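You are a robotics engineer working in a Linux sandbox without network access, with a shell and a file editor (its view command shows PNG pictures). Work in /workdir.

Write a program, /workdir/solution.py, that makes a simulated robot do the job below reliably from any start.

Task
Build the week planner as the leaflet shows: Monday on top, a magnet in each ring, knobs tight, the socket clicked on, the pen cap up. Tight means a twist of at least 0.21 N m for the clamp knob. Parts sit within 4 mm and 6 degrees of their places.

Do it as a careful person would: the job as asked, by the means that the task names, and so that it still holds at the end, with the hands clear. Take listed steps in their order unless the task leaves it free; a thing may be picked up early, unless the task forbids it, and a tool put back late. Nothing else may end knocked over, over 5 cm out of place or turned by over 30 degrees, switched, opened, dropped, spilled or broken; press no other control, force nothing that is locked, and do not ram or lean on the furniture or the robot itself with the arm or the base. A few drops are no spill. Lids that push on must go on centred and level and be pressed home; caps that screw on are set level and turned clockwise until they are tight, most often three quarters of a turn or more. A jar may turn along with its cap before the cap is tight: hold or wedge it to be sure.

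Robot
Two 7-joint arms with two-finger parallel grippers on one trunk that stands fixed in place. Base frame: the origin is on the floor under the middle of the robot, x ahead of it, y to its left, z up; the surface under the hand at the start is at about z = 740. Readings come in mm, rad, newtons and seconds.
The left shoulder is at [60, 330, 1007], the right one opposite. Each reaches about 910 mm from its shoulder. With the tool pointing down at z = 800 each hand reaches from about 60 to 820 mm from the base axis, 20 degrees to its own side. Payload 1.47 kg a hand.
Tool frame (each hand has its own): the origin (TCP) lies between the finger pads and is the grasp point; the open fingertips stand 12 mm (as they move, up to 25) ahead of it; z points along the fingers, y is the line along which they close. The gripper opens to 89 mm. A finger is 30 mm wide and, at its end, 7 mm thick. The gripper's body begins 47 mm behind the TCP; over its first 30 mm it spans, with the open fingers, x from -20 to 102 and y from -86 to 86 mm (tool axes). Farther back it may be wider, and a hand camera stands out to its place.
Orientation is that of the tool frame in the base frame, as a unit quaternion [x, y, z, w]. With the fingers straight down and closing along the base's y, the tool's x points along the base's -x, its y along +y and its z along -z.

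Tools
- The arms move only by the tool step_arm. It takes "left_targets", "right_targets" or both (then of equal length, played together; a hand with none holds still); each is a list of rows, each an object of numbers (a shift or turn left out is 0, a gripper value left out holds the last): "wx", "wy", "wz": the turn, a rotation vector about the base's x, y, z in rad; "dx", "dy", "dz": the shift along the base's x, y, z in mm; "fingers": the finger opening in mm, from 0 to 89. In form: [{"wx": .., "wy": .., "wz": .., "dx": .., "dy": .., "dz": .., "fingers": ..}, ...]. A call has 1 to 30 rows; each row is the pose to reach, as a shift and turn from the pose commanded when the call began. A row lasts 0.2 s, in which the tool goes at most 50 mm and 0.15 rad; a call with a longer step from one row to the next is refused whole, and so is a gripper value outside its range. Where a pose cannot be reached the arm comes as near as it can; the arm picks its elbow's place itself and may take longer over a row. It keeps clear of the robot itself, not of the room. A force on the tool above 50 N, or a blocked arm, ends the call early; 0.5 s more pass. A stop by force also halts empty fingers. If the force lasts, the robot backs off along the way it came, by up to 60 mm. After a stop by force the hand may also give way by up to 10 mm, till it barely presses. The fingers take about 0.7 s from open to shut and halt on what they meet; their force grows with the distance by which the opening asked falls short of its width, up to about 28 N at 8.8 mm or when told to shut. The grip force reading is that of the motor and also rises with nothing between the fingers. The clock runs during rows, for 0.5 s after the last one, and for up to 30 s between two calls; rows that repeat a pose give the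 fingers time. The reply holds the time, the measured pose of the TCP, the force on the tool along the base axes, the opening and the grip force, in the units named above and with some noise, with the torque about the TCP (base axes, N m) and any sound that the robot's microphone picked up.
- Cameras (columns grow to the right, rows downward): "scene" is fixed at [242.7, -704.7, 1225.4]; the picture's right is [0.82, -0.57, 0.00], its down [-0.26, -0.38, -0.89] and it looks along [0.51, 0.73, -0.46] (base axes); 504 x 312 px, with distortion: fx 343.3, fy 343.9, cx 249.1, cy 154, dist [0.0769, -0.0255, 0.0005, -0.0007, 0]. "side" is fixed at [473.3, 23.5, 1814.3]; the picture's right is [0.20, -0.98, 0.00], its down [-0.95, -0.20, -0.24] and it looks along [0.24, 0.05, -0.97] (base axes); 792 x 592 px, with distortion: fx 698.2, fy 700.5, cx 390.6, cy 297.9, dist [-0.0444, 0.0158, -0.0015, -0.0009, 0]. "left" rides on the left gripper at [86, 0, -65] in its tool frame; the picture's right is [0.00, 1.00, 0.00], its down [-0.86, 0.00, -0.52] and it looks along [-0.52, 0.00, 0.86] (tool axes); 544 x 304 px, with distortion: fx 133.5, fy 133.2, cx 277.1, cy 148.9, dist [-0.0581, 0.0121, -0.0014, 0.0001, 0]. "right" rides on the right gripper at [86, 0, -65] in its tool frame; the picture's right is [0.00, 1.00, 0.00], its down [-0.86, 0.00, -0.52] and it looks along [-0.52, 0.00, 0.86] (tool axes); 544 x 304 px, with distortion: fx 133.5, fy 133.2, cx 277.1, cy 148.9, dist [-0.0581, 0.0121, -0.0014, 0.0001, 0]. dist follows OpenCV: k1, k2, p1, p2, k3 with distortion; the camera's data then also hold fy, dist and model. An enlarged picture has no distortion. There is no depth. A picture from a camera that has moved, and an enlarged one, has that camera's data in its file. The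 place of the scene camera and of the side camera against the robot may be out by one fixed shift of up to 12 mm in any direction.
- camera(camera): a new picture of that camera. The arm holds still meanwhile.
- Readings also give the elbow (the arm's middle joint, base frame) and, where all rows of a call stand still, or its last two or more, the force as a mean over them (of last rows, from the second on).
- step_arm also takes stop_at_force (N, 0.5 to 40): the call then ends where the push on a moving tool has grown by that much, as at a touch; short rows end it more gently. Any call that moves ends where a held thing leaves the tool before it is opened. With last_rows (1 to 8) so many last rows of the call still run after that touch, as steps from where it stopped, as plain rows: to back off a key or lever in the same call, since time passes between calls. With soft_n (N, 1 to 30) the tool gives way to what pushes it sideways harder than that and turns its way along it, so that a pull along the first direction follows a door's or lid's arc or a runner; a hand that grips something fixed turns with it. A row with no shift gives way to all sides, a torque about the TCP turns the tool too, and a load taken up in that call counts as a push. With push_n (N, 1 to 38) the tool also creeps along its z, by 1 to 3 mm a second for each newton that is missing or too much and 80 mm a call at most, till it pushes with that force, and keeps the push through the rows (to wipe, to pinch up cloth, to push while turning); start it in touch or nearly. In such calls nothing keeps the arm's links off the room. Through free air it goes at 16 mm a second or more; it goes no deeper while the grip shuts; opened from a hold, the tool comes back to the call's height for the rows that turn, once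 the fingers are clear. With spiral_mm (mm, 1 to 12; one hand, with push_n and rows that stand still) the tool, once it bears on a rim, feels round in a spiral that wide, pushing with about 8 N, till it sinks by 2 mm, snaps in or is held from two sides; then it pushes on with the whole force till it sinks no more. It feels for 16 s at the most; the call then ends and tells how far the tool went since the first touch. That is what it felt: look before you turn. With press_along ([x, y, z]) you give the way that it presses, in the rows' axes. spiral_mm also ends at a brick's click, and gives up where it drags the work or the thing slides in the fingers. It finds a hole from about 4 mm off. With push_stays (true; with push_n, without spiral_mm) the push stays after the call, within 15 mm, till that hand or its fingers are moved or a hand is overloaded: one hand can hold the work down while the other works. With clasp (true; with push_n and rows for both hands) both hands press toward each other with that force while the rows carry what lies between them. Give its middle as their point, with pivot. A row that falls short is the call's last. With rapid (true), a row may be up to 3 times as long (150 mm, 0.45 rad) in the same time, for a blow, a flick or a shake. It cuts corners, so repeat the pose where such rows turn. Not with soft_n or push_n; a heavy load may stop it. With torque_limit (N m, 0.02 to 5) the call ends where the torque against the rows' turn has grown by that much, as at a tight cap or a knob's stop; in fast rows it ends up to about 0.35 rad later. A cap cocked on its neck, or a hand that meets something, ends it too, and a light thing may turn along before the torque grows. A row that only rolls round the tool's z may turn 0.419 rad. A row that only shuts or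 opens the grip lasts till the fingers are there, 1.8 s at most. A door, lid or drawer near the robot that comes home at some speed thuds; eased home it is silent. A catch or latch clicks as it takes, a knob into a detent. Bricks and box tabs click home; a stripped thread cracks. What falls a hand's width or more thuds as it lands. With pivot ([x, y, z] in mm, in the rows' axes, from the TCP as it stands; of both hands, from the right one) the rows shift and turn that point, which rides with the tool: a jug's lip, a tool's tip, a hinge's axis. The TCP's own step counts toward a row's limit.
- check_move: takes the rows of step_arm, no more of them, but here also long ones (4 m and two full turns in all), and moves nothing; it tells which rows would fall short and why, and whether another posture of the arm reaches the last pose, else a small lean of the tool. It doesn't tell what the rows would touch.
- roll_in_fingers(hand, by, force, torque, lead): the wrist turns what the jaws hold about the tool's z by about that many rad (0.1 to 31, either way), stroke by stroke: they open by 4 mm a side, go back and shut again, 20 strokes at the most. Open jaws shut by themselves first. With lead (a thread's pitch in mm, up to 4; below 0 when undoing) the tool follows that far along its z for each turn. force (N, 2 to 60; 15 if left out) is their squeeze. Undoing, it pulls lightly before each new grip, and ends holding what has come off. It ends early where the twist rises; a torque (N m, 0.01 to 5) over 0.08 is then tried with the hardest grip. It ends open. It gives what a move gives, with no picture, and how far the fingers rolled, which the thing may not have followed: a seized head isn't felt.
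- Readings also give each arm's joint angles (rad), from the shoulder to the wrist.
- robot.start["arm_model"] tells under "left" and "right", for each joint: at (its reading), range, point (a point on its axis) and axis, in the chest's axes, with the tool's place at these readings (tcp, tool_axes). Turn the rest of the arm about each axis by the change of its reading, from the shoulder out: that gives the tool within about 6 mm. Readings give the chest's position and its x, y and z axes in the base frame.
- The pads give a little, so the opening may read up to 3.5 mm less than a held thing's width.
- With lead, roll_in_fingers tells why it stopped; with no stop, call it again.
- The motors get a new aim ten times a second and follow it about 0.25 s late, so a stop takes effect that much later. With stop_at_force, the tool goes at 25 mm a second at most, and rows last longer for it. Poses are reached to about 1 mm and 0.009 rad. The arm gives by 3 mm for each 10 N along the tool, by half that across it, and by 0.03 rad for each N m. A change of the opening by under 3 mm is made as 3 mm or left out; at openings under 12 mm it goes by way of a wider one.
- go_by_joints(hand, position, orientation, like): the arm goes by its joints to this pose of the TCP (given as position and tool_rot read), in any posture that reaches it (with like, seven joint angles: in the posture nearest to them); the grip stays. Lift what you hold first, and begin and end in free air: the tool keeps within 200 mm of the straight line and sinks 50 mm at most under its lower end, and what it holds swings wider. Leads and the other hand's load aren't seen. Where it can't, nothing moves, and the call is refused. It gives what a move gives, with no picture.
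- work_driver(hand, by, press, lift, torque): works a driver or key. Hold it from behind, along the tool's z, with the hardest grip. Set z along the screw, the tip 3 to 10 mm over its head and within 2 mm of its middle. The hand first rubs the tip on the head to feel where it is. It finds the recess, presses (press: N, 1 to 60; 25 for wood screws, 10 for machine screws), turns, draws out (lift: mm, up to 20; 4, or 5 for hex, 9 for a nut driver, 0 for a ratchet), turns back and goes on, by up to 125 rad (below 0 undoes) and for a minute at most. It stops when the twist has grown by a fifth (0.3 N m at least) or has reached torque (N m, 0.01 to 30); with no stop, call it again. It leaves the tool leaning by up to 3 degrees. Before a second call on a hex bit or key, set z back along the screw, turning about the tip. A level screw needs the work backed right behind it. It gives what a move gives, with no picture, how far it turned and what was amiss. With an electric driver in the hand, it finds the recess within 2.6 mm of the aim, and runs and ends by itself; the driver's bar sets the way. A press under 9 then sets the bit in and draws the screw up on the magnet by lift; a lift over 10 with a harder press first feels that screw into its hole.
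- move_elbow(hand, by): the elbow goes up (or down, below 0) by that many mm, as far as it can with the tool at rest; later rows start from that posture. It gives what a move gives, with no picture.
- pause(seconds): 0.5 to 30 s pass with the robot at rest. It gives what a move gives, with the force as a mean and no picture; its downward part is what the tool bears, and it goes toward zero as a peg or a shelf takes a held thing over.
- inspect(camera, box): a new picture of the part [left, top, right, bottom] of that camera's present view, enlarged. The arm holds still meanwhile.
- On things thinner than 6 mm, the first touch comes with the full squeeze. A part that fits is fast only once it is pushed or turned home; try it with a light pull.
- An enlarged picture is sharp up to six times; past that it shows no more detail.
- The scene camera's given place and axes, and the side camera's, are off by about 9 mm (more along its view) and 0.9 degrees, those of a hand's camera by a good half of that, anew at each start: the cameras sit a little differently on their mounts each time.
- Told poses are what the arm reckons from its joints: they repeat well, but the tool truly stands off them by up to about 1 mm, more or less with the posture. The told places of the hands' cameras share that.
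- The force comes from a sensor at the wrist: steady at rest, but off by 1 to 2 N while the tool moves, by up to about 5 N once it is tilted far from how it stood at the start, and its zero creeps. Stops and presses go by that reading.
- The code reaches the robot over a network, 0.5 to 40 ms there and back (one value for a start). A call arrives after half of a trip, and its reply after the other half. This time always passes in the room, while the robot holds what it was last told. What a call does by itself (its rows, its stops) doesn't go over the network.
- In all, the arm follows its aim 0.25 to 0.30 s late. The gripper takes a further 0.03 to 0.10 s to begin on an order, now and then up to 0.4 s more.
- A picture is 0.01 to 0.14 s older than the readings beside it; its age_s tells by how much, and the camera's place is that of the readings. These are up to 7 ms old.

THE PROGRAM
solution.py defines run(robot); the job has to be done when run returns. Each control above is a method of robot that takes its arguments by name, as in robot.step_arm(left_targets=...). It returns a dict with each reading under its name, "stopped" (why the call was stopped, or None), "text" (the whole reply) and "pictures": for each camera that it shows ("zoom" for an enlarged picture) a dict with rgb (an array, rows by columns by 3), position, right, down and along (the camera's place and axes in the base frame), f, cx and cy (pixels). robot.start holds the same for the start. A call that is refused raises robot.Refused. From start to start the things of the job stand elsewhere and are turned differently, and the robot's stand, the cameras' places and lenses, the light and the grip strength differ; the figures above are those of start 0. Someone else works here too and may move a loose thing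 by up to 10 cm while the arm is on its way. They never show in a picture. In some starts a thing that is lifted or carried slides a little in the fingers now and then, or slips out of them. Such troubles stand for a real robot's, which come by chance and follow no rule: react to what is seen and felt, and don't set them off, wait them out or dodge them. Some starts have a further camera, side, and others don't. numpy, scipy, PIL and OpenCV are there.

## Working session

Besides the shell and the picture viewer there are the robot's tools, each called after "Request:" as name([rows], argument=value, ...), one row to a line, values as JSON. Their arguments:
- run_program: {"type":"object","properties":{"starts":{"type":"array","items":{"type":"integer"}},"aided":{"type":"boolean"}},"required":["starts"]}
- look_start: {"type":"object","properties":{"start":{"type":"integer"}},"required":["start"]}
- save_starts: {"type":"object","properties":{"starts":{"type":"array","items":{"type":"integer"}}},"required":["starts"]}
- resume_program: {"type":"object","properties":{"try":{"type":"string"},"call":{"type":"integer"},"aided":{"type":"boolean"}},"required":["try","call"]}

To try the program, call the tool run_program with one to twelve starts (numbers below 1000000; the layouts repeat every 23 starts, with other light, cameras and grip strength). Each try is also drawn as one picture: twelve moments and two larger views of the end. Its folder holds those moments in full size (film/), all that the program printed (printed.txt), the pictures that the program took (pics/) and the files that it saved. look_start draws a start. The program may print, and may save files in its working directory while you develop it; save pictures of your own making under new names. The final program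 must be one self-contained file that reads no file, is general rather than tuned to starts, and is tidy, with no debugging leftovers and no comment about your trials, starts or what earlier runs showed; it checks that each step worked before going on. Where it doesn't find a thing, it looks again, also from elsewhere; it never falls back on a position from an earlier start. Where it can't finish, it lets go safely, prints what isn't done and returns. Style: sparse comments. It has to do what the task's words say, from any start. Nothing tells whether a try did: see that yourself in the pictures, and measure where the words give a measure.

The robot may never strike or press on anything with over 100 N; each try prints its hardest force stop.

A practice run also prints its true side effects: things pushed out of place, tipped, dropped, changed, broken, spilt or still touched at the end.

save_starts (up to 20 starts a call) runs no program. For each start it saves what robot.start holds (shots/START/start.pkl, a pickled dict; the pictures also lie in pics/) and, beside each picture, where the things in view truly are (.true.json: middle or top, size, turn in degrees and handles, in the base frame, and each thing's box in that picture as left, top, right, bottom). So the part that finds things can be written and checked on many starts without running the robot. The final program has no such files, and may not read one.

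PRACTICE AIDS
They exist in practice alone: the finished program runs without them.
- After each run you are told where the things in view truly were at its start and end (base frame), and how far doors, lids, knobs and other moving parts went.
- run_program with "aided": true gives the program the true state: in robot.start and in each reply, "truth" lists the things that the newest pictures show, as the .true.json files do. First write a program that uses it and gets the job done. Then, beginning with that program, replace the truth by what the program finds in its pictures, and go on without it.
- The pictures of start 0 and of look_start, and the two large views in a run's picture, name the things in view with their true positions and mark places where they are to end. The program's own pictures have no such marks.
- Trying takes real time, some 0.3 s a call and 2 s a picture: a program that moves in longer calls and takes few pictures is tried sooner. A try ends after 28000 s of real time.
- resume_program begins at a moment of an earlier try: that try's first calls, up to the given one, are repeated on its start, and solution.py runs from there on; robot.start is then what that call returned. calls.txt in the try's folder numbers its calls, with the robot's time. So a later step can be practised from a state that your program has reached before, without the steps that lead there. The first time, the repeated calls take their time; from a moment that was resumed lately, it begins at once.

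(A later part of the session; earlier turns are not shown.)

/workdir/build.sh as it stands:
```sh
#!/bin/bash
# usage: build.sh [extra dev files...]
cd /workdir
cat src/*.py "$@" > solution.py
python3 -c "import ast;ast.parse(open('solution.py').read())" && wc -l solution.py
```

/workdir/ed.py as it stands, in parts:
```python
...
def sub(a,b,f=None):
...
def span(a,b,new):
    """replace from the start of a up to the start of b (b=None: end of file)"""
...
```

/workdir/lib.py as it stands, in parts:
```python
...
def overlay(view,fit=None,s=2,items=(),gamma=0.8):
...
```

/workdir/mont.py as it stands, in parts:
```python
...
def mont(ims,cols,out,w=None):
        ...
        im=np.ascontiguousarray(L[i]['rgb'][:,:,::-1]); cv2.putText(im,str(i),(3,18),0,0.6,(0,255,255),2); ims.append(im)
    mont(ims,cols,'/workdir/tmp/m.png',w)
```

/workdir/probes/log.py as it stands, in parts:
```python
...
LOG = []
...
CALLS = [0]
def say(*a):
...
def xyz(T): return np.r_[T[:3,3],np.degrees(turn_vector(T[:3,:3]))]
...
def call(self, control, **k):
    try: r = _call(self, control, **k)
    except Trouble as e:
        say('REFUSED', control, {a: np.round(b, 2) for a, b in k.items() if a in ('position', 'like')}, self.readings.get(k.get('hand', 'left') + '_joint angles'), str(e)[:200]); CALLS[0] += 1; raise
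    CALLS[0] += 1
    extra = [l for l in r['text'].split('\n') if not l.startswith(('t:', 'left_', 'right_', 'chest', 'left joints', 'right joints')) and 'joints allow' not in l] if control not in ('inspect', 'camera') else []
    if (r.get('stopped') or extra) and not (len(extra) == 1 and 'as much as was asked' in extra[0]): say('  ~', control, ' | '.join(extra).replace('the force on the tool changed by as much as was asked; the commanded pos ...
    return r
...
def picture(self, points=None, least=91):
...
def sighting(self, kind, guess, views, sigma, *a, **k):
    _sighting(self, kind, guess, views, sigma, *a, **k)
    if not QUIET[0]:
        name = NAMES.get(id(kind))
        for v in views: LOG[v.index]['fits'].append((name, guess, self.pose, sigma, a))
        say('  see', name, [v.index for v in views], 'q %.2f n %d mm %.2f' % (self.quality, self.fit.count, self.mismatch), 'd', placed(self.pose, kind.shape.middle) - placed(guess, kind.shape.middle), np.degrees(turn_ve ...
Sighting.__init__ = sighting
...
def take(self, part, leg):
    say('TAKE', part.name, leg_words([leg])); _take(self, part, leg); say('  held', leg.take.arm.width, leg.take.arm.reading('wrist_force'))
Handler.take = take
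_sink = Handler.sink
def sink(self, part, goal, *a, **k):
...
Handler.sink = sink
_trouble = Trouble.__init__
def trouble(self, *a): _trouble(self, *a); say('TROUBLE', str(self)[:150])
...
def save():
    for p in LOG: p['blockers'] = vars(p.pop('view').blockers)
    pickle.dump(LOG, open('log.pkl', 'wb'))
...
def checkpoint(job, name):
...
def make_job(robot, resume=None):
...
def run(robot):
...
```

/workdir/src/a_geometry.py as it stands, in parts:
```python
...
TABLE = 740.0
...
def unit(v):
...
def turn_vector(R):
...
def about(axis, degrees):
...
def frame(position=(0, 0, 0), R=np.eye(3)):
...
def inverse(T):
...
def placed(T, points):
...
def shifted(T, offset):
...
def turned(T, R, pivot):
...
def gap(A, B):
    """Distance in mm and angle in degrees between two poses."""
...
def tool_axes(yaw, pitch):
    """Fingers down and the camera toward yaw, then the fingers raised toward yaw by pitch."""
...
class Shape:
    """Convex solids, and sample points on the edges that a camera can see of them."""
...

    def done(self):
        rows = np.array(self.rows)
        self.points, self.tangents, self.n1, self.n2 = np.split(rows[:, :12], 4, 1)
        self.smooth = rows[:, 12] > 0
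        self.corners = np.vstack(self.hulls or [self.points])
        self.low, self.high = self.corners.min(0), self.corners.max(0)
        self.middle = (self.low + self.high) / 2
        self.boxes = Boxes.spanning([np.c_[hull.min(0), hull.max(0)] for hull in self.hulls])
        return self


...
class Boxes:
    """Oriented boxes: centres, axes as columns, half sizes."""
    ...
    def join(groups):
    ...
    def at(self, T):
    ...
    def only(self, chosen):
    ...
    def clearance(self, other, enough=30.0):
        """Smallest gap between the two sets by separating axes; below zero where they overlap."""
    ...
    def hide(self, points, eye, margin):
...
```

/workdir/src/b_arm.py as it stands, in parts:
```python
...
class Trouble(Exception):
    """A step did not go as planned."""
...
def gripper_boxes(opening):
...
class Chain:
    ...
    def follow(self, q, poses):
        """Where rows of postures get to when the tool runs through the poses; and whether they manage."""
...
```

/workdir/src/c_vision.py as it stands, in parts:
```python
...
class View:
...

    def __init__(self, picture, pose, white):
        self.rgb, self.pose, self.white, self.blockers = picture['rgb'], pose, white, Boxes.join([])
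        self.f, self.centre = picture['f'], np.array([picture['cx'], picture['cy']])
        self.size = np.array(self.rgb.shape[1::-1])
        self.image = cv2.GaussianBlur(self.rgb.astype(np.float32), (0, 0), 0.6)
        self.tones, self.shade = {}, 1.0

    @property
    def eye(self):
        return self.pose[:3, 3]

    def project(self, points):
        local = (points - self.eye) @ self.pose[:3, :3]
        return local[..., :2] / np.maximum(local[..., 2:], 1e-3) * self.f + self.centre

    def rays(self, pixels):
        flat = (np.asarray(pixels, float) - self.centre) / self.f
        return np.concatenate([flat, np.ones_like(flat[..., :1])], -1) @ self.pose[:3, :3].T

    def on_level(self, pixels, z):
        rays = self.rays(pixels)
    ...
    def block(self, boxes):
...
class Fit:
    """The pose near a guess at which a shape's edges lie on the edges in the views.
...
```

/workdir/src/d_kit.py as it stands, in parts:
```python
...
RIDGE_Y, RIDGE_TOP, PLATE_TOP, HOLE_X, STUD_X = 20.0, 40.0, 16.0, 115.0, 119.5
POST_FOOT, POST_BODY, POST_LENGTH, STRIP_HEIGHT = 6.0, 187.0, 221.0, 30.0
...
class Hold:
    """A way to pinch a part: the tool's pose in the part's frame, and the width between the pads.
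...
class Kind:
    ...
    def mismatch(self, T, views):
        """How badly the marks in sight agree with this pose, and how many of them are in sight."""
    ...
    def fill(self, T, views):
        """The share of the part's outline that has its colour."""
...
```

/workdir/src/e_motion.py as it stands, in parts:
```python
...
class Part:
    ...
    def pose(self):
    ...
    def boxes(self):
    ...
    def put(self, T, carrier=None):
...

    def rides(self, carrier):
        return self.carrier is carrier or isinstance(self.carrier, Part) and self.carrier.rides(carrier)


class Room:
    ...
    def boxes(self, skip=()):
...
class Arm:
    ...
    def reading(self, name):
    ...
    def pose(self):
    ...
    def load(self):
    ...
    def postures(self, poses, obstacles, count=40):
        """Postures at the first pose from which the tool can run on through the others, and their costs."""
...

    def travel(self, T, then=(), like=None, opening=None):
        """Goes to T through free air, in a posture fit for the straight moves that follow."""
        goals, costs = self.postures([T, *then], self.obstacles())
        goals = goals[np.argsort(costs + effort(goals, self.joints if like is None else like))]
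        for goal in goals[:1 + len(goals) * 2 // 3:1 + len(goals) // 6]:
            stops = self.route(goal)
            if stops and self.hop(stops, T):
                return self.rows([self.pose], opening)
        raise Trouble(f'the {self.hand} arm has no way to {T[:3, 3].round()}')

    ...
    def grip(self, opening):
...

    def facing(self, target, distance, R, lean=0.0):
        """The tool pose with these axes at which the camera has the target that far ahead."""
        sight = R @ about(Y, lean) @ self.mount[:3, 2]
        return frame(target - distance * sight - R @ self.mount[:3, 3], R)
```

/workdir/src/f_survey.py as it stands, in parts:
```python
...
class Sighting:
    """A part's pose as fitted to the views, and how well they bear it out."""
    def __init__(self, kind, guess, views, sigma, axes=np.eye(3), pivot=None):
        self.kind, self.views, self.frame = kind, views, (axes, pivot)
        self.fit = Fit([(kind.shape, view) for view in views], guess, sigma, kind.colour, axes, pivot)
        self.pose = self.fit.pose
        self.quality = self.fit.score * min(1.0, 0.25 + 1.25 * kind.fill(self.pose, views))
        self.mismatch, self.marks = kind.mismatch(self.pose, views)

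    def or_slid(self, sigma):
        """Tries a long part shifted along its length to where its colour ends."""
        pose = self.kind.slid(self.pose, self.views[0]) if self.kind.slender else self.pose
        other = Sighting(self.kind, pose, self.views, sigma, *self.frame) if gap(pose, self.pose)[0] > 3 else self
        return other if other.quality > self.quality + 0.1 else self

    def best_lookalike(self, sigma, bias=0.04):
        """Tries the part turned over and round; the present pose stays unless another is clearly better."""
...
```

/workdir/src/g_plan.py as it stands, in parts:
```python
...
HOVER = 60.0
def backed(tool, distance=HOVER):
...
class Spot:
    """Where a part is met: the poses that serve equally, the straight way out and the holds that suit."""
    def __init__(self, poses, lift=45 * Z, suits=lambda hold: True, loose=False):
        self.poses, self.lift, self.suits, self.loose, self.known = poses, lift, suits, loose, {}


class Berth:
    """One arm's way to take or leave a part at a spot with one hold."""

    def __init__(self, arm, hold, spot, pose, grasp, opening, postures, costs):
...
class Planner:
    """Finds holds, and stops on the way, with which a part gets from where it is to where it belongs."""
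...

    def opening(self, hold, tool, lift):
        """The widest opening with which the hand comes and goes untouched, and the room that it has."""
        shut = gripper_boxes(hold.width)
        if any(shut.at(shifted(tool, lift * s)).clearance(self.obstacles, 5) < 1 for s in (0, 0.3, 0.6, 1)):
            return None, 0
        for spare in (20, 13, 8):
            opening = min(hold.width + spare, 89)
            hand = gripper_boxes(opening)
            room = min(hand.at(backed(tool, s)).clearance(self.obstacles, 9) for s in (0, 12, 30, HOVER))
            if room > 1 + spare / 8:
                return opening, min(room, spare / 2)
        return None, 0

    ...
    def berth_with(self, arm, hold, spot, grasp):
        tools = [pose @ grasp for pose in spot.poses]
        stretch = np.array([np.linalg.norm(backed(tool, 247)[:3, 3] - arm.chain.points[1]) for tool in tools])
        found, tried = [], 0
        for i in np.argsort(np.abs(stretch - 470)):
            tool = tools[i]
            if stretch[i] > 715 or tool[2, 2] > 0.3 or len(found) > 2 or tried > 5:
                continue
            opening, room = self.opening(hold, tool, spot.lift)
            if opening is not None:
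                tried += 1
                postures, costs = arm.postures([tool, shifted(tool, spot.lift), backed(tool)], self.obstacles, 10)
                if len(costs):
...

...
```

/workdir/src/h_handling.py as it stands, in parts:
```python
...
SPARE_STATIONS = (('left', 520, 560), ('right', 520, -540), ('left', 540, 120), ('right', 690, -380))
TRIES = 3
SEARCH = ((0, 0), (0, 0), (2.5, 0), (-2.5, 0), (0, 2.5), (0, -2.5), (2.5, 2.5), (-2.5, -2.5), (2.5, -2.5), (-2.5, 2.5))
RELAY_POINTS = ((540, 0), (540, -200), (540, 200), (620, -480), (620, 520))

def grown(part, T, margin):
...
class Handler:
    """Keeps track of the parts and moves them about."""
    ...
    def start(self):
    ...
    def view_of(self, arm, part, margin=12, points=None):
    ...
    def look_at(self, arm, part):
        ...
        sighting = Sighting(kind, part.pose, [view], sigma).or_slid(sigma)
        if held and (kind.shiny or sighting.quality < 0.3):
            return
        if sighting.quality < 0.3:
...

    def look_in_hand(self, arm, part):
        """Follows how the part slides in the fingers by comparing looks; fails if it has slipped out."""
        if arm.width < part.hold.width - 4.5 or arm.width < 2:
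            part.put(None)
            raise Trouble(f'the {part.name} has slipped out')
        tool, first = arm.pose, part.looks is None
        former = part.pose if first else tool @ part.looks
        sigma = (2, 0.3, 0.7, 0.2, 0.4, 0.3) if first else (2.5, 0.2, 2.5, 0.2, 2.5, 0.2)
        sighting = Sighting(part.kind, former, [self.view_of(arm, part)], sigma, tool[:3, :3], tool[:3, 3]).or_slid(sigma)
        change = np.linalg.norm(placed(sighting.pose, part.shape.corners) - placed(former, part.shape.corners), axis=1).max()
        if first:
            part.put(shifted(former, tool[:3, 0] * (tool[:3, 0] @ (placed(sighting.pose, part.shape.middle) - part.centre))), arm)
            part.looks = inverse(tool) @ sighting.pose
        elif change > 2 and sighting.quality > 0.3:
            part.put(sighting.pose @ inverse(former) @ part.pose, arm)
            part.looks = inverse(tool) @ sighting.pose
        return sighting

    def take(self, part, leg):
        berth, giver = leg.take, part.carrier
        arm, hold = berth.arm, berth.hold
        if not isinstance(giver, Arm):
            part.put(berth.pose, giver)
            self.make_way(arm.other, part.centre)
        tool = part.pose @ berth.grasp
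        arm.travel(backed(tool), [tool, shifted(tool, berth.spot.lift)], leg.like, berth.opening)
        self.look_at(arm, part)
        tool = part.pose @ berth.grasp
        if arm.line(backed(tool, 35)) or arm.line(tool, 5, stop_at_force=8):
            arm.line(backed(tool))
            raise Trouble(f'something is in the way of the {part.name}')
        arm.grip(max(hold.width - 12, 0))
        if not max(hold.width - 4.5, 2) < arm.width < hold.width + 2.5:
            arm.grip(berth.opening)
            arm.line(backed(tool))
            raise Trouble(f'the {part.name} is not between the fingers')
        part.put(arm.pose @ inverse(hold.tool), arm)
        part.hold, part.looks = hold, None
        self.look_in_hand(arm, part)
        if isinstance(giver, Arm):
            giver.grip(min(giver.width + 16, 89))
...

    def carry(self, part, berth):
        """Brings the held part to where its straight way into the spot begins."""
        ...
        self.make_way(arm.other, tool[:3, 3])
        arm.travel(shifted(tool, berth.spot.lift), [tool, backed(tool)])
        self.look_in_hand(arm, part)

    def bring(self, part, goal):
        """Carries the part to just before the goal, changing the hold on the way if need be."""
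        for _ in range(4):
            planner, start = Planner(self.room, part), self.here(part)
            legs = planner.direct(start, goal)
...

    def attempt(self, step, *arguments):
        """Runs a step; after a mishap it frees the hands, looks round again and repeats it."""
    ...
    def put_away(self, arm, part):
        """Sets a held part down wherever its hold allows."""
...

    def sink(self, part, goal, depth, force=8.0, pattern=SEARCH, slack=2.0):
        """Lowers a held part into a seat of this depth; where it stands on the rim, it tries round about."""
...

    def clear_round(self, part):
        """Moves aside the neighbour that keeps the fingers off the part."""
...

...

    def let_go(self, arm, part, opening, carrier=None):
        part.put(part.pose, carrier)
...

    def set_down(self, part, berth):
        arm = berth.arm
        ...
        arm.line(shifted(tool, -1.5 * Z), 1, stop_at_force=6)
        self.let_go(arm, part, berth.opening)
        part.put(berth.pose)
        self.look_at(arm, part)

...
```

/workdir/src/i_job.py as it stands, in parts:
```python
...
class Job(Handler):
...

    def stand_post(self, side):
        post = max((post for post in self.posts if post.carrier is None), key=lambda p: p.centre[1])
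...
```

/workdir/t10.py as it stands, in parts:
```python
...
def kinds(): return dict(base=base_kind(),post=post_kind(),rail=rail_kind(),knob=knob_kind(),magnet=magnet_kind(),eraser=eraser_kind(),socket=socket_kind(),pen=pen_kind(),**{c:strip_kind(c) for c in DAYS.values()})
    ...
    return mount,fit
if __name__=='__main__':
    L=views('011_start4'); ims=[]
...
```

```bash
cd /workdir && cat > /tmp/e.py <<'E'
from ed import *
sub('''    def done(self):''','''    def include(self, other, T):
        R = T[:3, :3]
        self.rows += [np.r_[placed(T, row[:3]), (row[3:12].reshape(3, 3) @ R.T).ravel(), row[12]] for row in other.rows]
        self.solids += [(normals @ R.T, offsets + normals @ R.T @ T[:3, 3]) for normals, offsets in other.solids]
        self.hulls += [placed(T, hull) for hull in other.hulls]

    def done(self):''')
sub('''    @property
    def other(self):''','''    @property
    def wrench(self):
        return np.array([self.reading('wrist_force'), self.reading('ft_torque')])

    @property
    def other(self):''')
sub('''    def travel(self, T, then=(), like=None, opening=None):
        """Goes to T through free air, in a posture fit for the straight moves that follow."""
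        goals, costs = self.postures([T, *then], self.obstacles())''','''    def travel(self, T, then=(), like=None, opening=None, avoid=()):
        """Goes to T through free air, in a posture fit for the straight moves that follow."""
        goals, costs = self.postures([T, *then], Boxes.join([self.obstacles(), *avoid]))''')
sub('''    def facing(self, target, distance, R, lean=0.0):
        """The tool pose with these axes at which the camera has the target that far ahead."""
        sight = R @ about(Y, lean) @ self.mount[:3, 2]
        return frame(target - distance * sight - R @ self.mount[:3, 3], R)
''','''    def sees_from(self, T, points, screens):
        """The share of the points that the camera would see with the tool at T."""
        camera = T @ self.mount
        local = placed(inverse(camera), points)
        within = np.all(np.abs(local[:, :2]) < local[:, 2:] * [1.5, 1.0], 1)
        return np.mean(within & ~Boxes.join([screens, gripper_boxes(89).at(T).only(np.arange(13))]).hide(points, camera[:3, 3], 0))
''')
span('''    def look_in_hand(''','''    def take(''','''    def look_in_hand(self, arm, part):
        """Follows how the part slides in the fingers by comparing looks; fails if it has slipped out."""
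        if arm.width < part.hold.width - 4.5 or arm.width < 2:
            part.put(None)
            raise Trouble(f'the {part.name} has slipped out')
        tool, views, kind = arm.pose, [self.view_of(arm, part)], part.kind
        grasp = tool[:3, :3], tool[:3, 3]
        if part.looks is None:
            sighting = Sighting(kind, part.pose, views, (1.5, 0.3, 0.7, 0.2, 0.4, 0.3), *grasp)
            across = tool[:3, 0] @ (placed(sighting.pose, part.shape.middle) - part.centre)
            part.put(shifted(part.pose, across * tool[:3, 0] * (not kind.slender)), arm)
            part.looks = inverse(tool) @ sighting.pose
            return
        former, wide = tool @ part.looks, (3, 0.2, 3, 0.2, 3, 0.2)
        same = Sighting(kind, former, views, (0.5, 0.2, 0.5, 0.2, 0.3, 0.2), *grasp)
        moved = Sighting(kind, former, views, wide, *grasp).or_slid(wide)
        if moved.quality > max(same.quality + 0.15, 0.4):
            part.regrip(moved.pose @ inverse(former) @ part.pose)
            part.looks = inverse(tool) @ moved.pose

    def watch(self, arm, points, line, skip, avoid=()):
        """Takes a free hand to where its camera sees the points, as nearly along the line as may be."""
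        centre, distance = (points.min(0) + points.max(0)) / 2, 150 + 0.35 * np.linalg.norm(np.ptp(points, axis=0))
        screens = Boxes.join([arm.other.body(), self.room.boxes(skip)])
        obstacles, hand, stands = Boxes.join([arm.obstacles(), *avoid]), gripper_boxes(89), []
        for yaw, dip, lean, far in itertools.product(range(-100, 101, 20), (12, 27, 45), (15, 35), (1, 1.3)):
            sight, R = about(Z, yaw) @ about(Y, dip) @ X, tool_axes(yaw, 121 - dip - lean)
            T = frame(centre - far * distance * sight - R @ arm.mount[:3, 3], R)
            stands.append((-abs(sight @ line) - 1.5 * arm.sees_from(T, points, screens) + far / 3 + yaw * arm.side / 900, T))
        for _, T in sorted(stands, key=lambda stand: stand[0]):
            if hand.at(T).clearance(obstacles) > 25 and arm.postures([T], obstacles, 10)[1].min(initial=99) < 5:
                return arm.travel(T, opening=89, avoid=avoid)
        raise Trouble(f'the {arm.hand} hand has nowhere to watch from')

    def view_on_site(self, arm, part, points):
        """A view of the part whose camera pose is trued up by what it shows of the planner so far."""
        base, built = self.room.parts[0], Shape(2.5)
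        for other in self.room.parts:
            if other is base or other.rides(base) and other is not part:
                built.include(other.shape, inverse(base.pose) @ other.pose)
        view = arm.picture(points)
        hands, view.shade = view.blockers, 0.4
        loose = self.room.boxes([other for other in self.room.parts if other is base or other.rides(base) and other is not part])
        fit = Fit([(built.done(), view.block(Boxes.join([hands, loose])))], base.pose, (2, 2, 2, 0.3, 0.3, 0.4), pivot=points.mean(0))
        if fit.score < 0.25:
            raise Trouble('the base is not where it was')
        view.pose = base.pose @ inverse(fit.pose) @ view.pose
        return view.block(Boxes.join([hands, self.room.boxes([part])]))

    def line_up(self, part, seat):
        """Measures with the other hand's camera how a held part stands to the rim of its seat."""
        tool, kind = part.carrier.pose, part.kind
        ends = grown(part, seat, 20)
        view = self.view_on_site(part.carrier.other, part, np.vstack([grown(part, part.pose, 15), ends, ends - 20 * Z]))
        sigma, grasp = (3, 0.5, 3, 0.3, 2, 0.3), (tool[:3, :3], tool[:3, 3])
        best = Sighting(kind, part.pose, [view], sigma, *grasp).or_slid(sigma)
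        for angle in (8, -8, 16, -16, 24, -24):
            if best.quality < 0.4:
                other = Sighting(kind, turned(part.pose, about(tool[:3, 1], angle), tool[:3, 3]), [view], sigma, *grasp)
                best = other if other.quality > max(best.quality + 0.1, 0.4) else best
        if best.marks and best.mismatch > 0.3 and not kind.shiny:
            best = best.best_lookalike(np.array(sigma) / 4, 0.15)
        change = gap(best.pose, part.pose)
        if best.quality > 0.3:
            part.regrip(best.pose)
            part.looks = None
        return best.quality <= 0.3 or change[0] < 8 and change[1] < 5

    def confirm(self, arm, part):
        """Checks that a part sits where it was put."""
        sigma = (2, 2, 2, 1, 1, 1)
        sighting = Sighting(part.kind, part.pose, [self.view_on_site(arm, part, grown(part, part.pose, 30))], sigma)
        if sighting.quality < 0.25 or np.linalg.norm(placed(sighting.pose, part.shape.middle) - part.centre) > 4:
            part.put(part.pose)
            raise Trouble(f'the {part.name} is not in its place')

''')
span('''    def sink(self''','''    def clear_round''','''    def insert(self, part, goal, depth, suits=lambda hold: True, press=5.0, slack=3.0):
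        """Brings a part over a seat of this depth and lowers it in; where it catches on the rim, it tries round about."""
        spot = Spot([goal @ spin for spin in part.kind.spins], (depth + ABOVE_RIM) * Z, suits)
        berth = self.bring(part, spot)
        arm, goal = berth.arm, berth.pose
        body = arm.body()
        lowered = body.at(frame(-spot.lift))
        points = np.vstack([placed(T, part.kind.inner[:30]) for T in (part.pose, shifted(goal, depth * Z), goal)])
        self.watch(arm.other, points, arm.pose[:3, 1], [part], [lowered, lowered.at(frame(-HOVER * arm.pose[:3, 2]))])
        for offset in SEARCH:
            if not self.line_up(part, shifted(goal, depth * Z)):
                berth = self.bring(part, spot)
                arm, goal = berth.arm, berth.pose
            if self.lower(part, shifted(goal, berth.arm.pose[:3, :2] @ offset * [1, 1, 0]), depth, press) < slack:
                return berth
            arm.line(shifted(arm.pose, (goal[2, 3] - part.pose[2, 3]) * Z + spot.lift), 8)
        raise Trouble(f'the {part.name} does not go in')

    @staticmethod
    def lower(part, goal, depth, press):
        """Lowers a held part in small steps, giving way sideways, till it bears; tells its height over the goal."""
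        arm, tool = part.carrier, goal @ inverse(part.offset)
        arm.line(shifted(tool, (depth + ABOVE_RIM) * Z), 10)
        arm.line(shifted(tool, (depth + 5) * Z), 5, stop_at_force=5)
        arm.line(shifted(tool, (depth + 4) * Z))
        rest, height = arm.wrench, depth + 4
        while height > -6:
            height -= 1 if height > depth - 6 or height < 4.5 else min(height - 4, 10)
            stopped = arm.line(shifted(tool, height * Z), 4, stop_at_force=press + 3)
            force, torque = arm.wrench - rest
            if stopped or force[2] > press or height > 4 and abs(torque @ tool[:3, 1]) > 0.3:
                break
            tool = shifted(tool, 0.25 * (force - np.clip(force, -0.7, 0.7)) * [1, 1, 0])
        return part.pose[2, 3] - goal[2, 3]

''')
span('''    def let_go(''','''    def set_down(''','''    def let_go(self, part, berth, carrier=None):
        arm = berth.arm
        part.put(berth.pose, carrier)
        arm.grip(berth.opening)
        arm.line(berth.spot.way_out(arm.pose), 20)

''')
sub('''        self.let_go(arm, part, berth.opening)
        part.put(berth.pose)
''','''        self.let_go(part, berth)
''')
sub('''        self.poses, self.lift, self.suits, self.loose, self.known = poses, lift, suits, loose, {}
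''','''        self.poses, self.lift, self.suits, self.loose, self.known = poses, lift, suits, loose, {}

    def way_out(self, tool):
        """Where the empty hand goes: back along its fingers, or up out of a deep seat."""
        return shifted(tool, self.lift) if np.linalg.norm(self.lift) > 62 and tool[2, 2] < -0.8 else backed(tool)
''')
sub('''    def opening(self, hold, tool, lift):''','''    def opening(self, hold, tool, spot):''')
sub("shut.at(shifted(tool, lift * s))","shut.at(shifted(tool, spot.lift * s))")
sub('''            room = min(hand.at(backed(tool, s)).clearance(self.obstacles, 9) for s in (0, 12, 30, HOVER))''','''            way = (spot.way_out(tool) - tool)[:3, 3]
            room = min(hand.at(shifted(tool, s * way)).clearance(self.obstacles, 9) for s in (0, 0.2, 0.5, 1))''')
sub("self.opening(hold, tool, spot.lift)","self.opening(hold, tool, spot)")
sub("[tool, shifted(tool, spot.lift), backed(tool)], self.obstacles","[tool, shifted(tool, spot.lift), spot.way_out(tool)], self.obstacles")
sub("arm.travel(shifted(tool, berth.spot.lift), [tool, backed(tool)])","arm.travel(shifted(tool, berth.spot.lift), [tool, berth.spot.way_out(tool)])")
sub('''    def rides(self''','''    def regrip(self, T):
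        """Notes that the part sits otherwise in the fingers."""
        self.put(T, self.carrier)
        self.hold = Hold(inverse(self.offset), self.hold.width, 0)

    def rides(self''')
sub('''        for _ in range(4):
            planner, start''','''        if isinstance(part.carrier, Arm):
            berth = Planner(self.room, part).berth(part.carrier, part.hold, goal)
            if berth:
                self.carry(part, berth)
                return berth
            self.put_away(part.carrier, part)
        for _ in range(4):
            planner, start''')
span("SEARCH = (","RELAY_POINTS",'''ABOVE_RIM = 25.0
SEARCH = ((0, 0), (0, 1.8), (0, -1.8), (1.8, 0), (-1.8, 0), (0, 3.5), (0, -3.5))
''')
span('''    def stand_post(''',None,'''    def site(self, x, y, z, R=np.eye(3)):
        return self.base.pose @ frame((x, y, z), R)

    def fit_in(self, part, goal, depth, **options):
        berth = self.insert(part, goal, depth, **options)
        self.let_go(part, berth, self.base)
        self.confirm(berth.arm.other, part)

    def stand_post(self, side):
        post = max((post for post in self.posts if not post.rides(self.base)), key=lambda p: p.centre[1])
        self.fit_in(post, self.site(side * HOLE_X, RIDGE_Y, POST_FOOT, about(Z, 90 + 90 * side)), RIDGE_TOP - POST_FOOT)

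    def slide_strip(self, level):
        height = RIDGE_TOP + level * STRIP_HEIGHT
        self.fit_in(self.strips[level], self.site(0, RIDGE_Y, height), POST_FOOT + POST_BODY - height)

    def lay_rail(self):
        self.fit_in(self.rail, self.site(0, RIDGE_Y, POST_FOOT + POST_BODY), POST_LENGTH - POST_BODY)
''')
E
python3 /tmp/e.py; python3 - <<'E'
s=open('/workdir/probes/log.py').read()
i=s.index('_sink = Handler.sink'); j=s.index('_trouble = ')
s=s[:i]+'''TRUTH = {}
def truly(part):
    word = part.name.split()[-1]
    things = [t for t in TRUTH.get('things', []) if word in t['name']]
    if not things or part.pose is None: return ''
    mid = np.array([0, 0, 20.]) if word == 'base' else part.shape.middle
    c = placed(part.pose, mid); t = min(things, key=lambda t: np.linalg.norm(t['centre'] - c))
    return f"true{(t['centre'] - c).round(1)} y{t['yaw']:.0f} t{t['tilt']}"
_lower = Handler.lower
def lower(part, goal, *a, **k):
    arm = part.carrier; _line = arm.line; rec = []
    def line(T, *a, **k):
        s = _line(T, *a, **k); rec.append((xyz(inverse(goal) @ part.pose), arm.wrench)); return s
    arm.line = line
    try: return _lower(part, goal, *a, **k)
    finally:
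        del arm.line
        rest = rec[2][1]; W = np.array([(w - rest).ravel() for _, w in rec[2:]])
        say('  lower end', rec[-1][0].round(1), 'F', W[-1].round(1), 'steps', len(rec), 'maxlat %.1f maxT %.2f' % (np.abs(W[:, :2]).max(), np.abs(W[:, 3:]).max()), 'Fz', ' '.join('%.0f:%.0f' % (p[2], w[0, 2] - rest[0, 2]) for p, w in rec[3:] if w[0, 2] - rest[0, 2] > 1))
Handler.lower = staticmethod(lower)
_line_up = Handler.line_up
def line_up(self, part, seat):
    r = _line_up(self, part, seat); say('  lined', r, truly(part), 'base', truly(self.base)); return r
Handler.line_up = line_up
_confirm = Handler.confirm
def confirm(self, arm, part):
    try: return _confirm(self, arm, part)
    finally: say('  CONFIRM', part.name, truly(part), 'base', truly(self.base))
Handler.confirm = confirm
_fit = Fit.__init__
def fit(self, shots, guess, sigma, *a, **k):
    _fit(self, shots, guess, sigma, *a, **k)
    if shots[0][0].spacing == 2.5:
        v = shots[0][1]; c = k.get('pivot'); c = guess[:3, 3] if c is None else c
        LOG[v.index]['built'] = (vars(shots[0][0]), self.pose)
        say('  site', v.index, 'q %.2f n %d' % (self.score, self.count), 'd', placed(self.pose @ inverse(guess), c) - c, np.degrees(turn_vector(self.pose[:3,:3] @ guess[:3,:3].T)), 'eye', v.eye.round())
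Fit.__init__ = fit
'''+s[j:]
s=s.replace("    CALLS[0] += 1\n    extra","    CALLS[0] += 1\n    if r.get('truth') and control == 'inspect': TRUTH['things'] = r['truth']['things'] if isinstance(r['truth'], dict) else r['truth']\n    extra")
s=s.replace("    for p in LOG: p['blockers'] = vars(p.pop('view').blockers)","    for p in LOG: v = p.pop('view'); p['blockers'] = vars(v.blockers); p['pose2'] = v.pose\n    for p in LOG:\n        if 'built' in p: p['built'] = ({k: v for k, v in p['built'][0].items() if k not in ('boxes', 'rows')}, p['built'][1])")
s=s.replace("        for v in views: LOG[v.index]['fits'].append((name, guess, self.pose, sigma, a))\n        say(","        for v in views: LOG[v.index]['fits'].append((name, guess, self.pose, sigma, a))\n        say(")
s=s.replace("say('  held', leg.take.arm.width, leg.take.arm.reading('wrist_force'))","say('  held', leg.take.arm.width, truly(part))")
open('/workdir/probes/log.py','w').write(s)
E
cat > probes/p16.py <<'E'
def main(robot):
    job = make_job(robot); job.start(); job.attempt(job.place_base); checkpoint(job, 'base')
    for side in (1, -1): job.attempt(job.stand_post, side)
    checkpoint(job, 'posts')
    for level in range(5):
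        job.attempt(job.slide_strip, level); checkpoint(job, 'strip')
    job.attempt(job.lay_rail); checkpoint(job, 'rail')
E
sed -i 's/^TRIES = 3/TRIES = 2/' src/h_handling.py; grep -n "facing" src/*.py; grep -n "def overlay" -A18 lib.py; ./build.sh probes/log.py probes/p16.py
```

```text
5:def overlay(view,fit=None,s=2,items=(),gamma=0.8):
6-    im=cv2.resize(np.clip((view.rgb[:,:,::-1]/255.)**gamma*255,0,255).astype(np.uint8),None,fx=s,fy=s,interpolation=cv2.INTER_CUBIC)
7-    for sh,T in items:
8-        tr=Trace(sh,T,view,None,np.eye(3),T[:3,3],np.ones(7),3)
9-        if tr.count:
10-            w=tr.match(np.zeros(7),1.5)[1]/tr.weight
11-            for u,k in zip(tr.pixels,w): cv2.circle(im,tuple(((u+0.5)*s*16-8).astype(int)),14,(0,255,0) if k>0.4 else (0,0,255),-1,cv2.LINE_AA,4)
12-    return im
13-def se3(x): return frame(x[:3],turn(np.radians(x[3:6])))
14-def xyz(T): return np.r_[T[:3,3],np.degrees(turn_vector(T[:3,:3]))]
1838 solution.py
```

```bash
cd /workdir && cat > /tmp/e.py <<'E'
from ed import *
sub('''            if self.lower(part, shifted(goal, berth.arm.pose[:3, :2] @ offset * [1, 1, 0]), depth, press) < slack:''','''            aside = unit(np.cross(Z, arm.pose[:3, 1]))
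            if self.lower(part, shifted(goal, offset[0] * aside + offset[1] * np.cross(aside, Z)), depth, press) < slack:''')
E
python3 /tmp/e.py; ./build.sh probes/log.py probes/p16.py; cat > last.sh <<'E'
#!/bin/bash
# last.sh [width] [from-regex] [run index from end] : dev log of the newest run
d=$(ls -d /workdir/runs/* | tail -${3:-1} | head -1); echo $d; grep -v 'identify\|\] handover\|\] relay' $d/dev.txt | awk "/${2:-.}/{f=1} f" | sed 's/  */ /g; s/\[ /[/g; s/ \]/]/g; s/-0\.\([] ]\)/0\1/g; s/\([0-9]\)\.\([] ]\)/\1\2/g' | cut -c1-${1:-200}
E
```

```text
1839 solution.py
```

Request:
run_program(starts=[0], aided=true)

```text
start 0: the program ran to its end; ended at 327 s after 288 calls; force stops 0; side effects: none; picture: runs/021_start0/film.png
truly, at the start (base frame, mm): planner base middle [698.0, 77.0, 760.0], turned -81.0 degrees; grooved post middle [729.0, -130.0, 751.0], turned -76.0 degrees; grooved post middle [659.0, -221.0, 751.0], turned -94.0 degrees; head rail middle [656.0, -276.0, 750.0], turned -3.0 degrees; day strip middle [716.0, 355.0, 759.0], turned -90.0 degrees; pin magnet middle [548.0, 205.0, 751.0], turned -91.0 degrees; day strip middle [537.0, 368.0, 755.0], turned -92.0 degrees; pin magnet middle [584.0, 122.0, 751.0], turned -78.0 degrees; day strip middle [758.0, 366.0, 759.0], turned -84.0 degrees; pin magnet middle [530.0, 45.0, 751.0], turned -82.0 degrees; day strip middle [609.0, 347.0, 759.0], turned -74.0 degrees; pin magnet middle [587.0, 61.0, 751.0], turned -53.0 degrees; day strip middle [665.0, 370.0, 759.0], turned -90.0 degrees; pin magnet middle [557.0, -29.0, 751.0], turned -122.0 degrees; planner pen middle [825.0, 320.0, 751.0], turned -180.0 degrees; mini eraser middle [911.0, -341.0,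 753.0], turned -33.0 degrees
truly, at the end (base frame, mm): planner base middle [620.0, 35.0, 760.0], turned -90.0 degrees; grooved post middle [641.0, -79.0, 856.0], turned 90.0 degrees; grooved post middle [640.0, 150.0, 856.0], turned -90.0 degrees; head rail middle [656.0, -276.0, 750.0], turned -3.0 degrees; day strip middle [716.0, 355.0, 759.0], turned -90.0 degrees; pin magnet middle [548.0, 205.0, 751.0], turned -91.0 degrees; day strip middle [537.0, 368.0, 755.0], turned -92.0 degrees; pin magnet middle [522.0, -419.0, 752.0], turned -17.0 degrees; day strip middle [758.0, 366.0, 759.0], turned -84.0 degrees; pin magnet middle [530.0, 45.0, 751.0], turned -82.0 degrees; day strip middle [609.0, 347.0, 759.0], turned -74.0 degrees; pin magnet middle [543.0, -160.0, 752.0], turned -112.0 degrees; day strip middle [665.0, 370.0, 759.0], turned -90.0 degrees; pin magnet middle [702.0, -340.0, 752.0], turned -128.0 degrees; planner pen middle [825.0, 320.0, 751.0], turned -180.0 degrees; mini eraser middle [911.0, -341.0, 753.0], turned -33.0 degrees
crash
```

```bash
cd /workdir && ./last.sh 190 'CHECKPOINT base' | grep -v ' see ' | head -70
```

```text
/workdir/runs/021_start0
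[112] CHECKPOINT base 112 t 127.6 real 98
[112] TAKE post right c3.7 h[0 -22 79] o42 [700 -136 772] z[0.25 0.06 -0.97] x[0.9 0.2 0.3] -> [581 -29 929] z[-0.05 0.99 0.09] x[0.4 0.1 -0.9]
[124] held 22.0 true[-1.1 0.1 0.5] y-76 t90
[129] TAKE post left c3.4 h[0 17 140] o42 [599 29 891] z[0.05 -0.99 -0.09] x[0.4 0.1 -0.9] -> [624 -79 885] z[0.97 0 -0.26] x[0.3 0 1]
[143] held 22.0 true[0.6 -0.3 -0.3] y180 t147
[156] site 42 q 0.74 n 108 d [0.11 -0.29 0.87] [0.15 0.04 0.08] eye [681 -314 936]
[156] lined True true[0 0.4 0.2] y90 t0 base true[0.1 -0.9 -0.1] y-90 t0
[179] lower end [-0.6 0.3 -0.7 0.1 0.2 -0.1] F [-1.7 0.8 7.6 0.1 0 0] steps 23 maxlat 2.9 maxT 0.39 Fz -0:2 -1:4 -1:8
[182] site 43 q 0.76 n 114 d [-0.19 -0.03 0.69] [0.13 0.1 0.04] eye [681 -314 936]
[182] CONFIRM post true[0.5 0.1 -0.3] y90 t0 base true[0.1 -0.9 -0.1] y-90 t0
[182] TAKE post right c3.8 h[0 -17 110] o42 [659 -220 768] z[0 0 -1] x[1 -0.1 0] -> [622 151 856] z[1 0 0] x[0 0 1]
[198] held 22.0 true[0.7 0.1 1.7] y-95 t90
[209] site 48 q 0.74 n 236 d [0.09 -1.55 -0.42] [0.02 -0.01 0.06] eye [677 365 996]
[209] lined True true[-1.5 0.3 0.7] y-90 t0 base true[0.1 -0.9 -0.1] y-90 t0
[219] lower end [-0.1 0.4 33 0.1 0 -0.1] F [1.2 -1 5.5 -0.1 -0.2 0] steps 10 maxlat 1.2 maxT 0.22 Fz 33:2 33:6
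[221] site 49 q 0.75 n 237 d [0.14 -1.33 -0.11] [-0.01 -0.02 0.03] eye [677 365 996]
[221] lined True true[-0.2 0 0.3] y-90 t0 base true[0.1 -0.9 -0.1] y-90 t0
[243] lower end [-1.1 0.6 -0.3 0.1 0 -0.3] F [-1.7 -0.8 6.5 0 0.1 0] steps 22 maxlat 3.2 maxT 0.38 Fz 32:2 4:1 4:1 -0:2 -0:6
[246] site 50 q 0.73 n 269 d [0.1 -1.61 -0.59] [0 -0.02 0.08] eye [677 365 996]
[246] TROUBLE the post is not in its place
[246] CONFIRM post true[0.5 -0.9 -0.4] y-90 t0 base true[0.1 -0.9 -0.1] y-90 t0
[265] found 51 56 1.0 post MISSING
[288] found 51 64 1.5 post MISSING
[288] CRASH ile "solution.py", line 1835, in main | for side in (1, -1): job.attempt(job.stand_post, side) | File "solution.py", line 1518, in attempt | return step(*arguments) | File "solut
```

```bash
cd /workdir && ./last.sh 190 '^\\[143\\]' | grep ' see ' | head -30; cat > show.py <<'E'
from t10 import *
import os, glob, copy
def show(run,cols,w,idx,plain=False):
    if run.lstrip('-').isdigit(): run=os.path.basename(sorted(glob.glob('/workdir/runs/*'))[int(run)])
    V=views(run); K=kinds(); ims=[]
    for i in idx:
        v=V[i]; last={}
        for name,g,T,s,a in v.p['fits']: last[name]=T
        items=[] if plain else [(K[n].shape,T) for n,T in last.items() if n in K]
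        v.pose=v.p.get('pose2',v.pose)
        im=overlay(v,items=items,s=2)
        cv2.putText(im,str(i),(5,40),0,1.4,(0,255,255),3); ims.append(im)
    mont(ims,cols,'/workdir/tmp/m.png',w)
if __name__=='__main__':
    show(sys.argv[1],int(sys.argv[2]),int(sys.argv[3]),[int(a) for a in sys.argv[4:] if a!='p'],'p' in sys.argv)
E
python3 show.py -1 2 640 42 43 48 50
```

```text
(no output)
```

View /workdir/tmp/m.png

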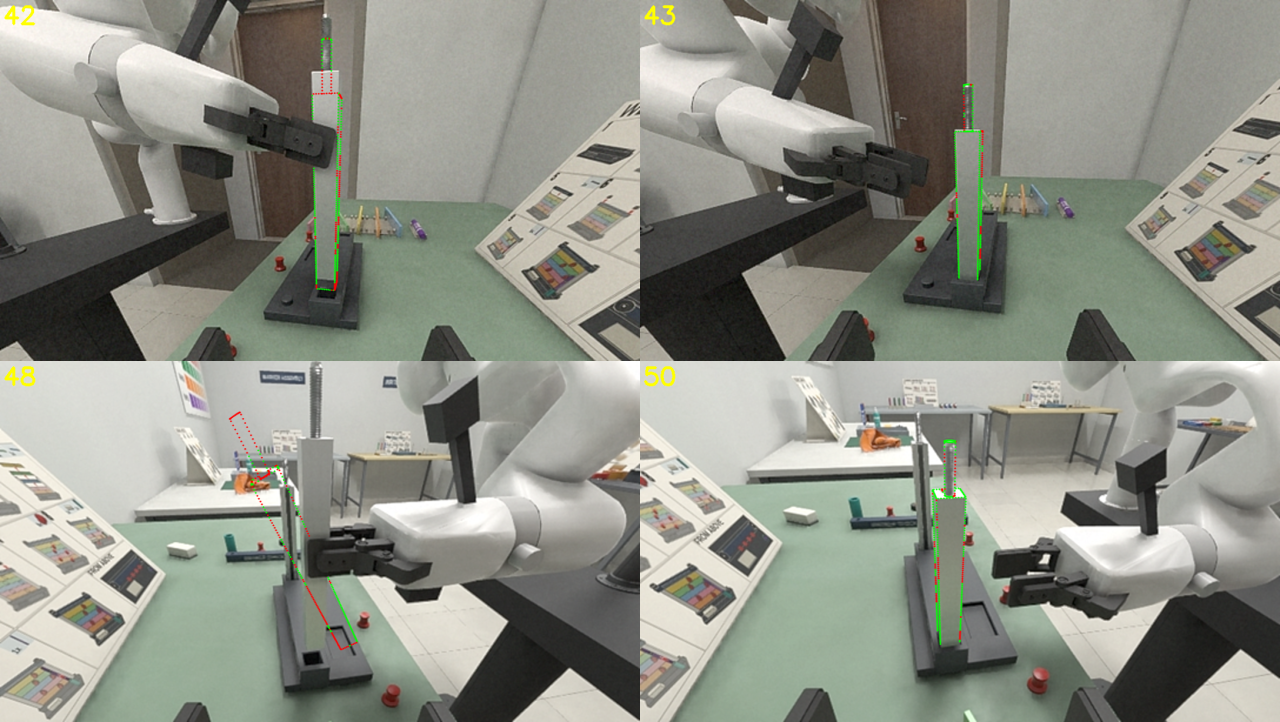

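```bash
cd /workdir && cat > /tmp/e.py <<'E'
from ed import *
sub('''        self.fit = Fit([(kind.shape, view) for view in views], guess, sigma, kind.colour, axes, pivot)
        self.pose = self.fit.pose
        self.quality = self.fit.score * min(1.0, 0.25 + 1.25 * kind.fill(self.pose, views))
        self.mismatch, self.marks = kind.mismatch(self.pose, views)
''','''        self.mirrors = kind.shiny and placed(guess, kind.shape.middle)[2] > TABLE + 30
        self.fit = Fit([(kind.shape, view) for view in views], guess, sigma, not self.mirrors and kind.colour, axes, pivot)
        self.pose, self.quality, self.mismatch, self.marks = self.fit.pose, self.fit.score, 0.3, 0
        if not self.mirrors:
            self.quality *= min(1.0, 0.25 + 1.25 * kind.fill(self.pose, views))
            self.mismatch, self.marks = kind.mismatch(self.pose, views)
''')
sub("if self.kind.slender else self.pose","if self.kind.slender and not self.mirrors else self.pose")
sub("if held and (kind.shiny or sighting.quality < 0.3):","if held and sighting.quality < 0.45:")
sub(" and not kind.shiny:",":")
span('''        rest, height = arm.wrench''','''    def clear_round''','''        rest, height, nudges = arm.wrench, depth + 3, 0
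        while height > -6:
            stopped = arm.line(shifted(tool, height * Z), 4, stop_at_force=press + 3)
            force, torque = arm.wrench - rest
            side, reached = force * [1, 1, 0], part.pose[2, 3] - goal[2, 3]
            if reached > 4.5 and (stopped or force[2] > 3.5 or abs(torque @ tool[:3, 1]) > 0.25 and force[2] > 1.2):
                if np.linalg.norm(side) < 0.5 or nudges == 4:
                    break
                tool, height, nudges = shifted(tool, 0.9 * unit(side)), reached + 0.5, nudges + 1
            elif stopped or force[2] > press:
                break
            else:
                tool = shifted(tool, 0.25 * (side - np.clip(side, -0.6, 0.6)))
                height -= 1 if height > depth - 6 or height < 4.5 else min(height - 4, 10)
        return part.pose[2, 3] - goal[2, 3]

''')
E
python3 /tmp/e.py; cat > probes/p17.py <<'E'
import json
def main(robot):
    cfg = json.load(open('/workdir/cfg.json'))
    job = make_job(robot, cfg.get('resume'))
    for line in cfg['steps']: exec(line)
E
cat > cfg.py <<'E'
import sys, json
a=sys.argv[1:]; res=None
if a[0][0]=='@': r,c=a[0][1:].split(':'); res=[r,int(c)]; a=a[1:]
json.dump(dict(resume=res,steps=a),open('/workdir/cfg.json','w'))
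E
python3 cfg.py @021_start0:112 "for s in (1,-1): job.attempt(job.stand_post, s)" "checkpoint(job,'posts')" "for l in range(5): job.attempt(job.slide_strip, l); checkpoint(job,'strip')" "job.attempt(job.lay_rail); checkpoint(job,'rail')"; ./build.sh probes/log.py probes/p17.py
```

```text
1845 solution.py
```

Request:
resume_program(try="021_start0", call=112, aided=true)

```text
start 0: the program ran to its end; ended at 561 s after 377 calls; force stops 0; side effects: none; picture: runs/022_start0/film.png
truly, at the start (base frame, mm): planner base middle [698.0, 77.0, 760.0], turned -81.0 degrees; grooved post middle [729.0, -130.0, 751.0], turned -76.0 degrees; grooved post middle [659.0, -221.0, 751.0], turned -94.0 degrees; head rail middle [656.0, -276.0, 750.0], turned -3.0 degrees; day strip middle [716.0, 355.0, 759.0], turned -90.0 degrees; pin magnet middle [548.0, 205.0, 751.0], turned -91.0 degrees; day strip middle [537.0, 368.0, 755.0], turned -92.0 degrees; pin magnet middle [584.0, 122.0, 751.0], turned -78.0 degrees; day strip middle [758.0, 366.0, 759.0], turned -84.0 degrees; pin magnet middle [530.0, 45.0, 751.0], turned -82.0 degrees; day strip middle [609.0, 347.0, 759.0], turned -74.0 degrees; pin magnet middle [587.0, 61.0, 751.0], turned -53.0 degrees; day strip middle [665.0, 370.0, 759.0], turned -90.0 degrees; pin magnet middle [557.0, -29.0, 751.0], turned -122.0 degrees; planner pen middle [825.0, 320.0, 751.0], turned -180.0 degrees; mini eraser middle [911.0, -341.0, 753.0], turned -33.0 degrees
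truly, at the end (base frame, mm): planner base middle [657.0, 11.0, 760.0], turned -90.0 degrees; grooved post middle [678.0, -104.0, 856.0], turned 90.0 degrees; grooved post middle [677.0, 126.0, 856.0], turned -90.0 degrees; head rail middle [656.0, -276.0, 750.0], turned -3.0 degrees; day strip middle [677.0, 11.0, 795.0], turned -90.0 degrees; pin magnet middle [548.0, 205.0, 751.0], turned -91.0 degrees; day strip middle [677.0, 12.0, 825.0], turned -90.0 degrees; pin magnet middle [522.0, -419.0, 752.0], turned -17.0 degrees; day strip middle [639.0, 33.0, 771.0], turned -90.0 degrees; pin magnet middle [530.0, 45.0, 751.0], turned -82.0 degrees; day strip middle [609.0, 347.0, 759.0], turned -74.0 degrees; pin magnet middle [543.0, -160.0, 752.0], turned -112.0 degrees; day strip middle [665.0, 370.0, 759.0], turned -90.0 degrees; pin magnet middle [702.0, -340.0, 752.0], turned -128.0 degrees; planner pen middle [825.0, 320.0, 751.0], turned -180.0 degrees; mini eraser middle [911.0, -341.0, 753.0], turned -33.0 degrees
crash
```

```bash
cd /workdir && ./last.sh 170 | grep -v ' see \| site \| held ' | head -70
```

```text
/workdir/runs/022_start0
[112] TAKE post right c3.7 h[0 -22 79] o42 [700 -136 772] z[0.25 0.06 -0.97] x[0.9 0.2 0.3] -> [581 -29 929] z[-0.05 0.99 0.09] x[0.4 0.1 -0.9]
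[129] TAKE post left c3.4 h[0 17 140] o42 [599 29 891] z[0.05 -0.99 -0.09] x[0.4 0.1 -0.9] -> [624 -79 885] z[0.97 0 -0.26] x[0.3 0 1]
[157] lined True true[-0.2 -0.6 0.7] y90 t0 base true[0.1 -0.9 -0.1] y-90 t0
[180] lower end [-0.3 0.2 -0.8 0 -0.1 0.3] F [0 0.9 8 0 -0.1 0] steps 23 maxlat 1.4 maxT 0.20 Fz -1:1 -1:3 -1:8
[183] CONFIRM post true[0.5 -0.9 -0.3] y91 t0 base true[0.1 -0.9 -0.1] y-90 t0
[183] TAKE post right c3.8 h[0 -17 110] o42 [659 -220 768] z[0 0 -1] x[1 -0.1 0] -> [622 151 856] z[1 0 0] x[0 0 1]
[208] lined True true[0.4 0.2 -0.3] y-90 t0 base true[0.1 -0.9 -0.1] y-90 t0
[230] lower end [0.3 0.4 -0.1 0.2 0 -0.2] F [-3.6 -1.3 6.8 -0.2 0.2 0] steps 22 maxlat 3.6 maxT 0.20 Fz -0:3 -0:7
[233] CONFIRM post true[0.5 0.1 -0.4] y-90 t0 base true[0.1 -0.9 -0.1] y-90 t0
[233] CHECKPOINT posts 233 t 271.0 real 198
[233] TAKE Friday strip left c4.0 h[-15 0 40] o19 [715 370 784] z[0 0 -1] x[0 -1 0] -> [640 51 820] z[0 0 -1] x[0 -1 0]
[258] lined True true[-0.5 -0.9 0.4] y-90 t0 base true[0.1 -0.9 -0.1] y-90 t0
[293] lower end [0 1 -0.4 0.2 -0.1 0.1] F [-1.7 1.4 8 0 0.1 0] steps 35 maxlat 1.7 maxT 0.13 Fz -0:1 -0:4 -0:8
[296] CONFIRM Friday strip true[0.1 0 0] y-90 t0 base true[0.1 -0.9 -0.1] y-90 t0
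[296] CHECKPOINT strip 296 t 344.4 real 258
[296] TAKE Thursday strip left c3.1 h[-4 0 40] o26 [536 374 779] z[-0.01 -0.26 -0.97] x[0 -1 0.3] -> [640 40 850] z[0 -0.26 -0.97] x[0 -1 0.3]
[321] lined True true[-0.9 -0.6 1.1] y-90 t0 base true[0.1 -0.9 -0.1] y-90 t0
[353] lower end [-0.4 -0.1 -0.9 0 0.1 -0.2] F [-0.1 0.8 5.5 0.4 0 0.1] steps 32 maxlat 0.8 maxT 0.39 Fz -1:2 -1:6
[356] CONFIRM Thursday strip true[0 0 0] y-90 t0 base true[0.1 -0.9 -0.1] y-90 t0
[356] CHECKPOINT strip 356 t 412.5 real 312
[356] TAKE Wednesday strip left c5.2 h[-15 0 40] o14 [759 351 784] z[0 0 -1] x[-0.1 1 0] -> [640 51 880] z[0 0 -1] x[0 -1 0]
[378] lined False true[-0.1 0.2 0.3] y90 t0 base true[0.1 -0.9 -0.1] y-90 t0
[414] lower end [0.2 0.4 -0.7 0.2 0 0.2] F [-0.7 -1.6 5.8 0.1 0 0] steps 29 maxlat 1.6 maxT 0.08 Fz -1:1 -1:4 -1:6
[417] TROUBLE the Wednesday strip is not in its place
[417] CONFIRM Wednesday strip true[0 1.1 0] y-90 t0 base true[0.1 -0.9 -0.1] y-90 t0
[433] found 35 40 0.4 
[433] TAKE Wednesday strip left c3.3 h[-4 0 40] o26 [640 40 880] z[0 -0.26 -0.97] x[0 -1 0.3] -> [640 40 880] z[0 -0.26 -0.97] x[0 -1 0.3]
[455] lined True true[-0.6 -3.1 4.1] y-90 t1 base true[37.1 -24.9 -0.1] y-90 t0
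[486] lower end [-0.2 -0.3 -6 -0.2 0.1 -0.3] F [0.2 0 -0.2 0 0 0] steps 31 maxlat 0.3 maxT 0.07 Fz 
[487] ~ step_arm heard: thud
[489] TROUBLE the Wednesday strip is not in its place
[489] CONFIRM Wednesday strip true[37 -23.9 -30] y-90 t0 base true[37.1 -24.9 -0.1] y-90 t0
[489] CRASH line 1838, in run | try: main(robot) | File "solution.py", line 1845, in main | for line in cfg['steps']: exec(line) | File "<string>", line 1, in <module> | 
```

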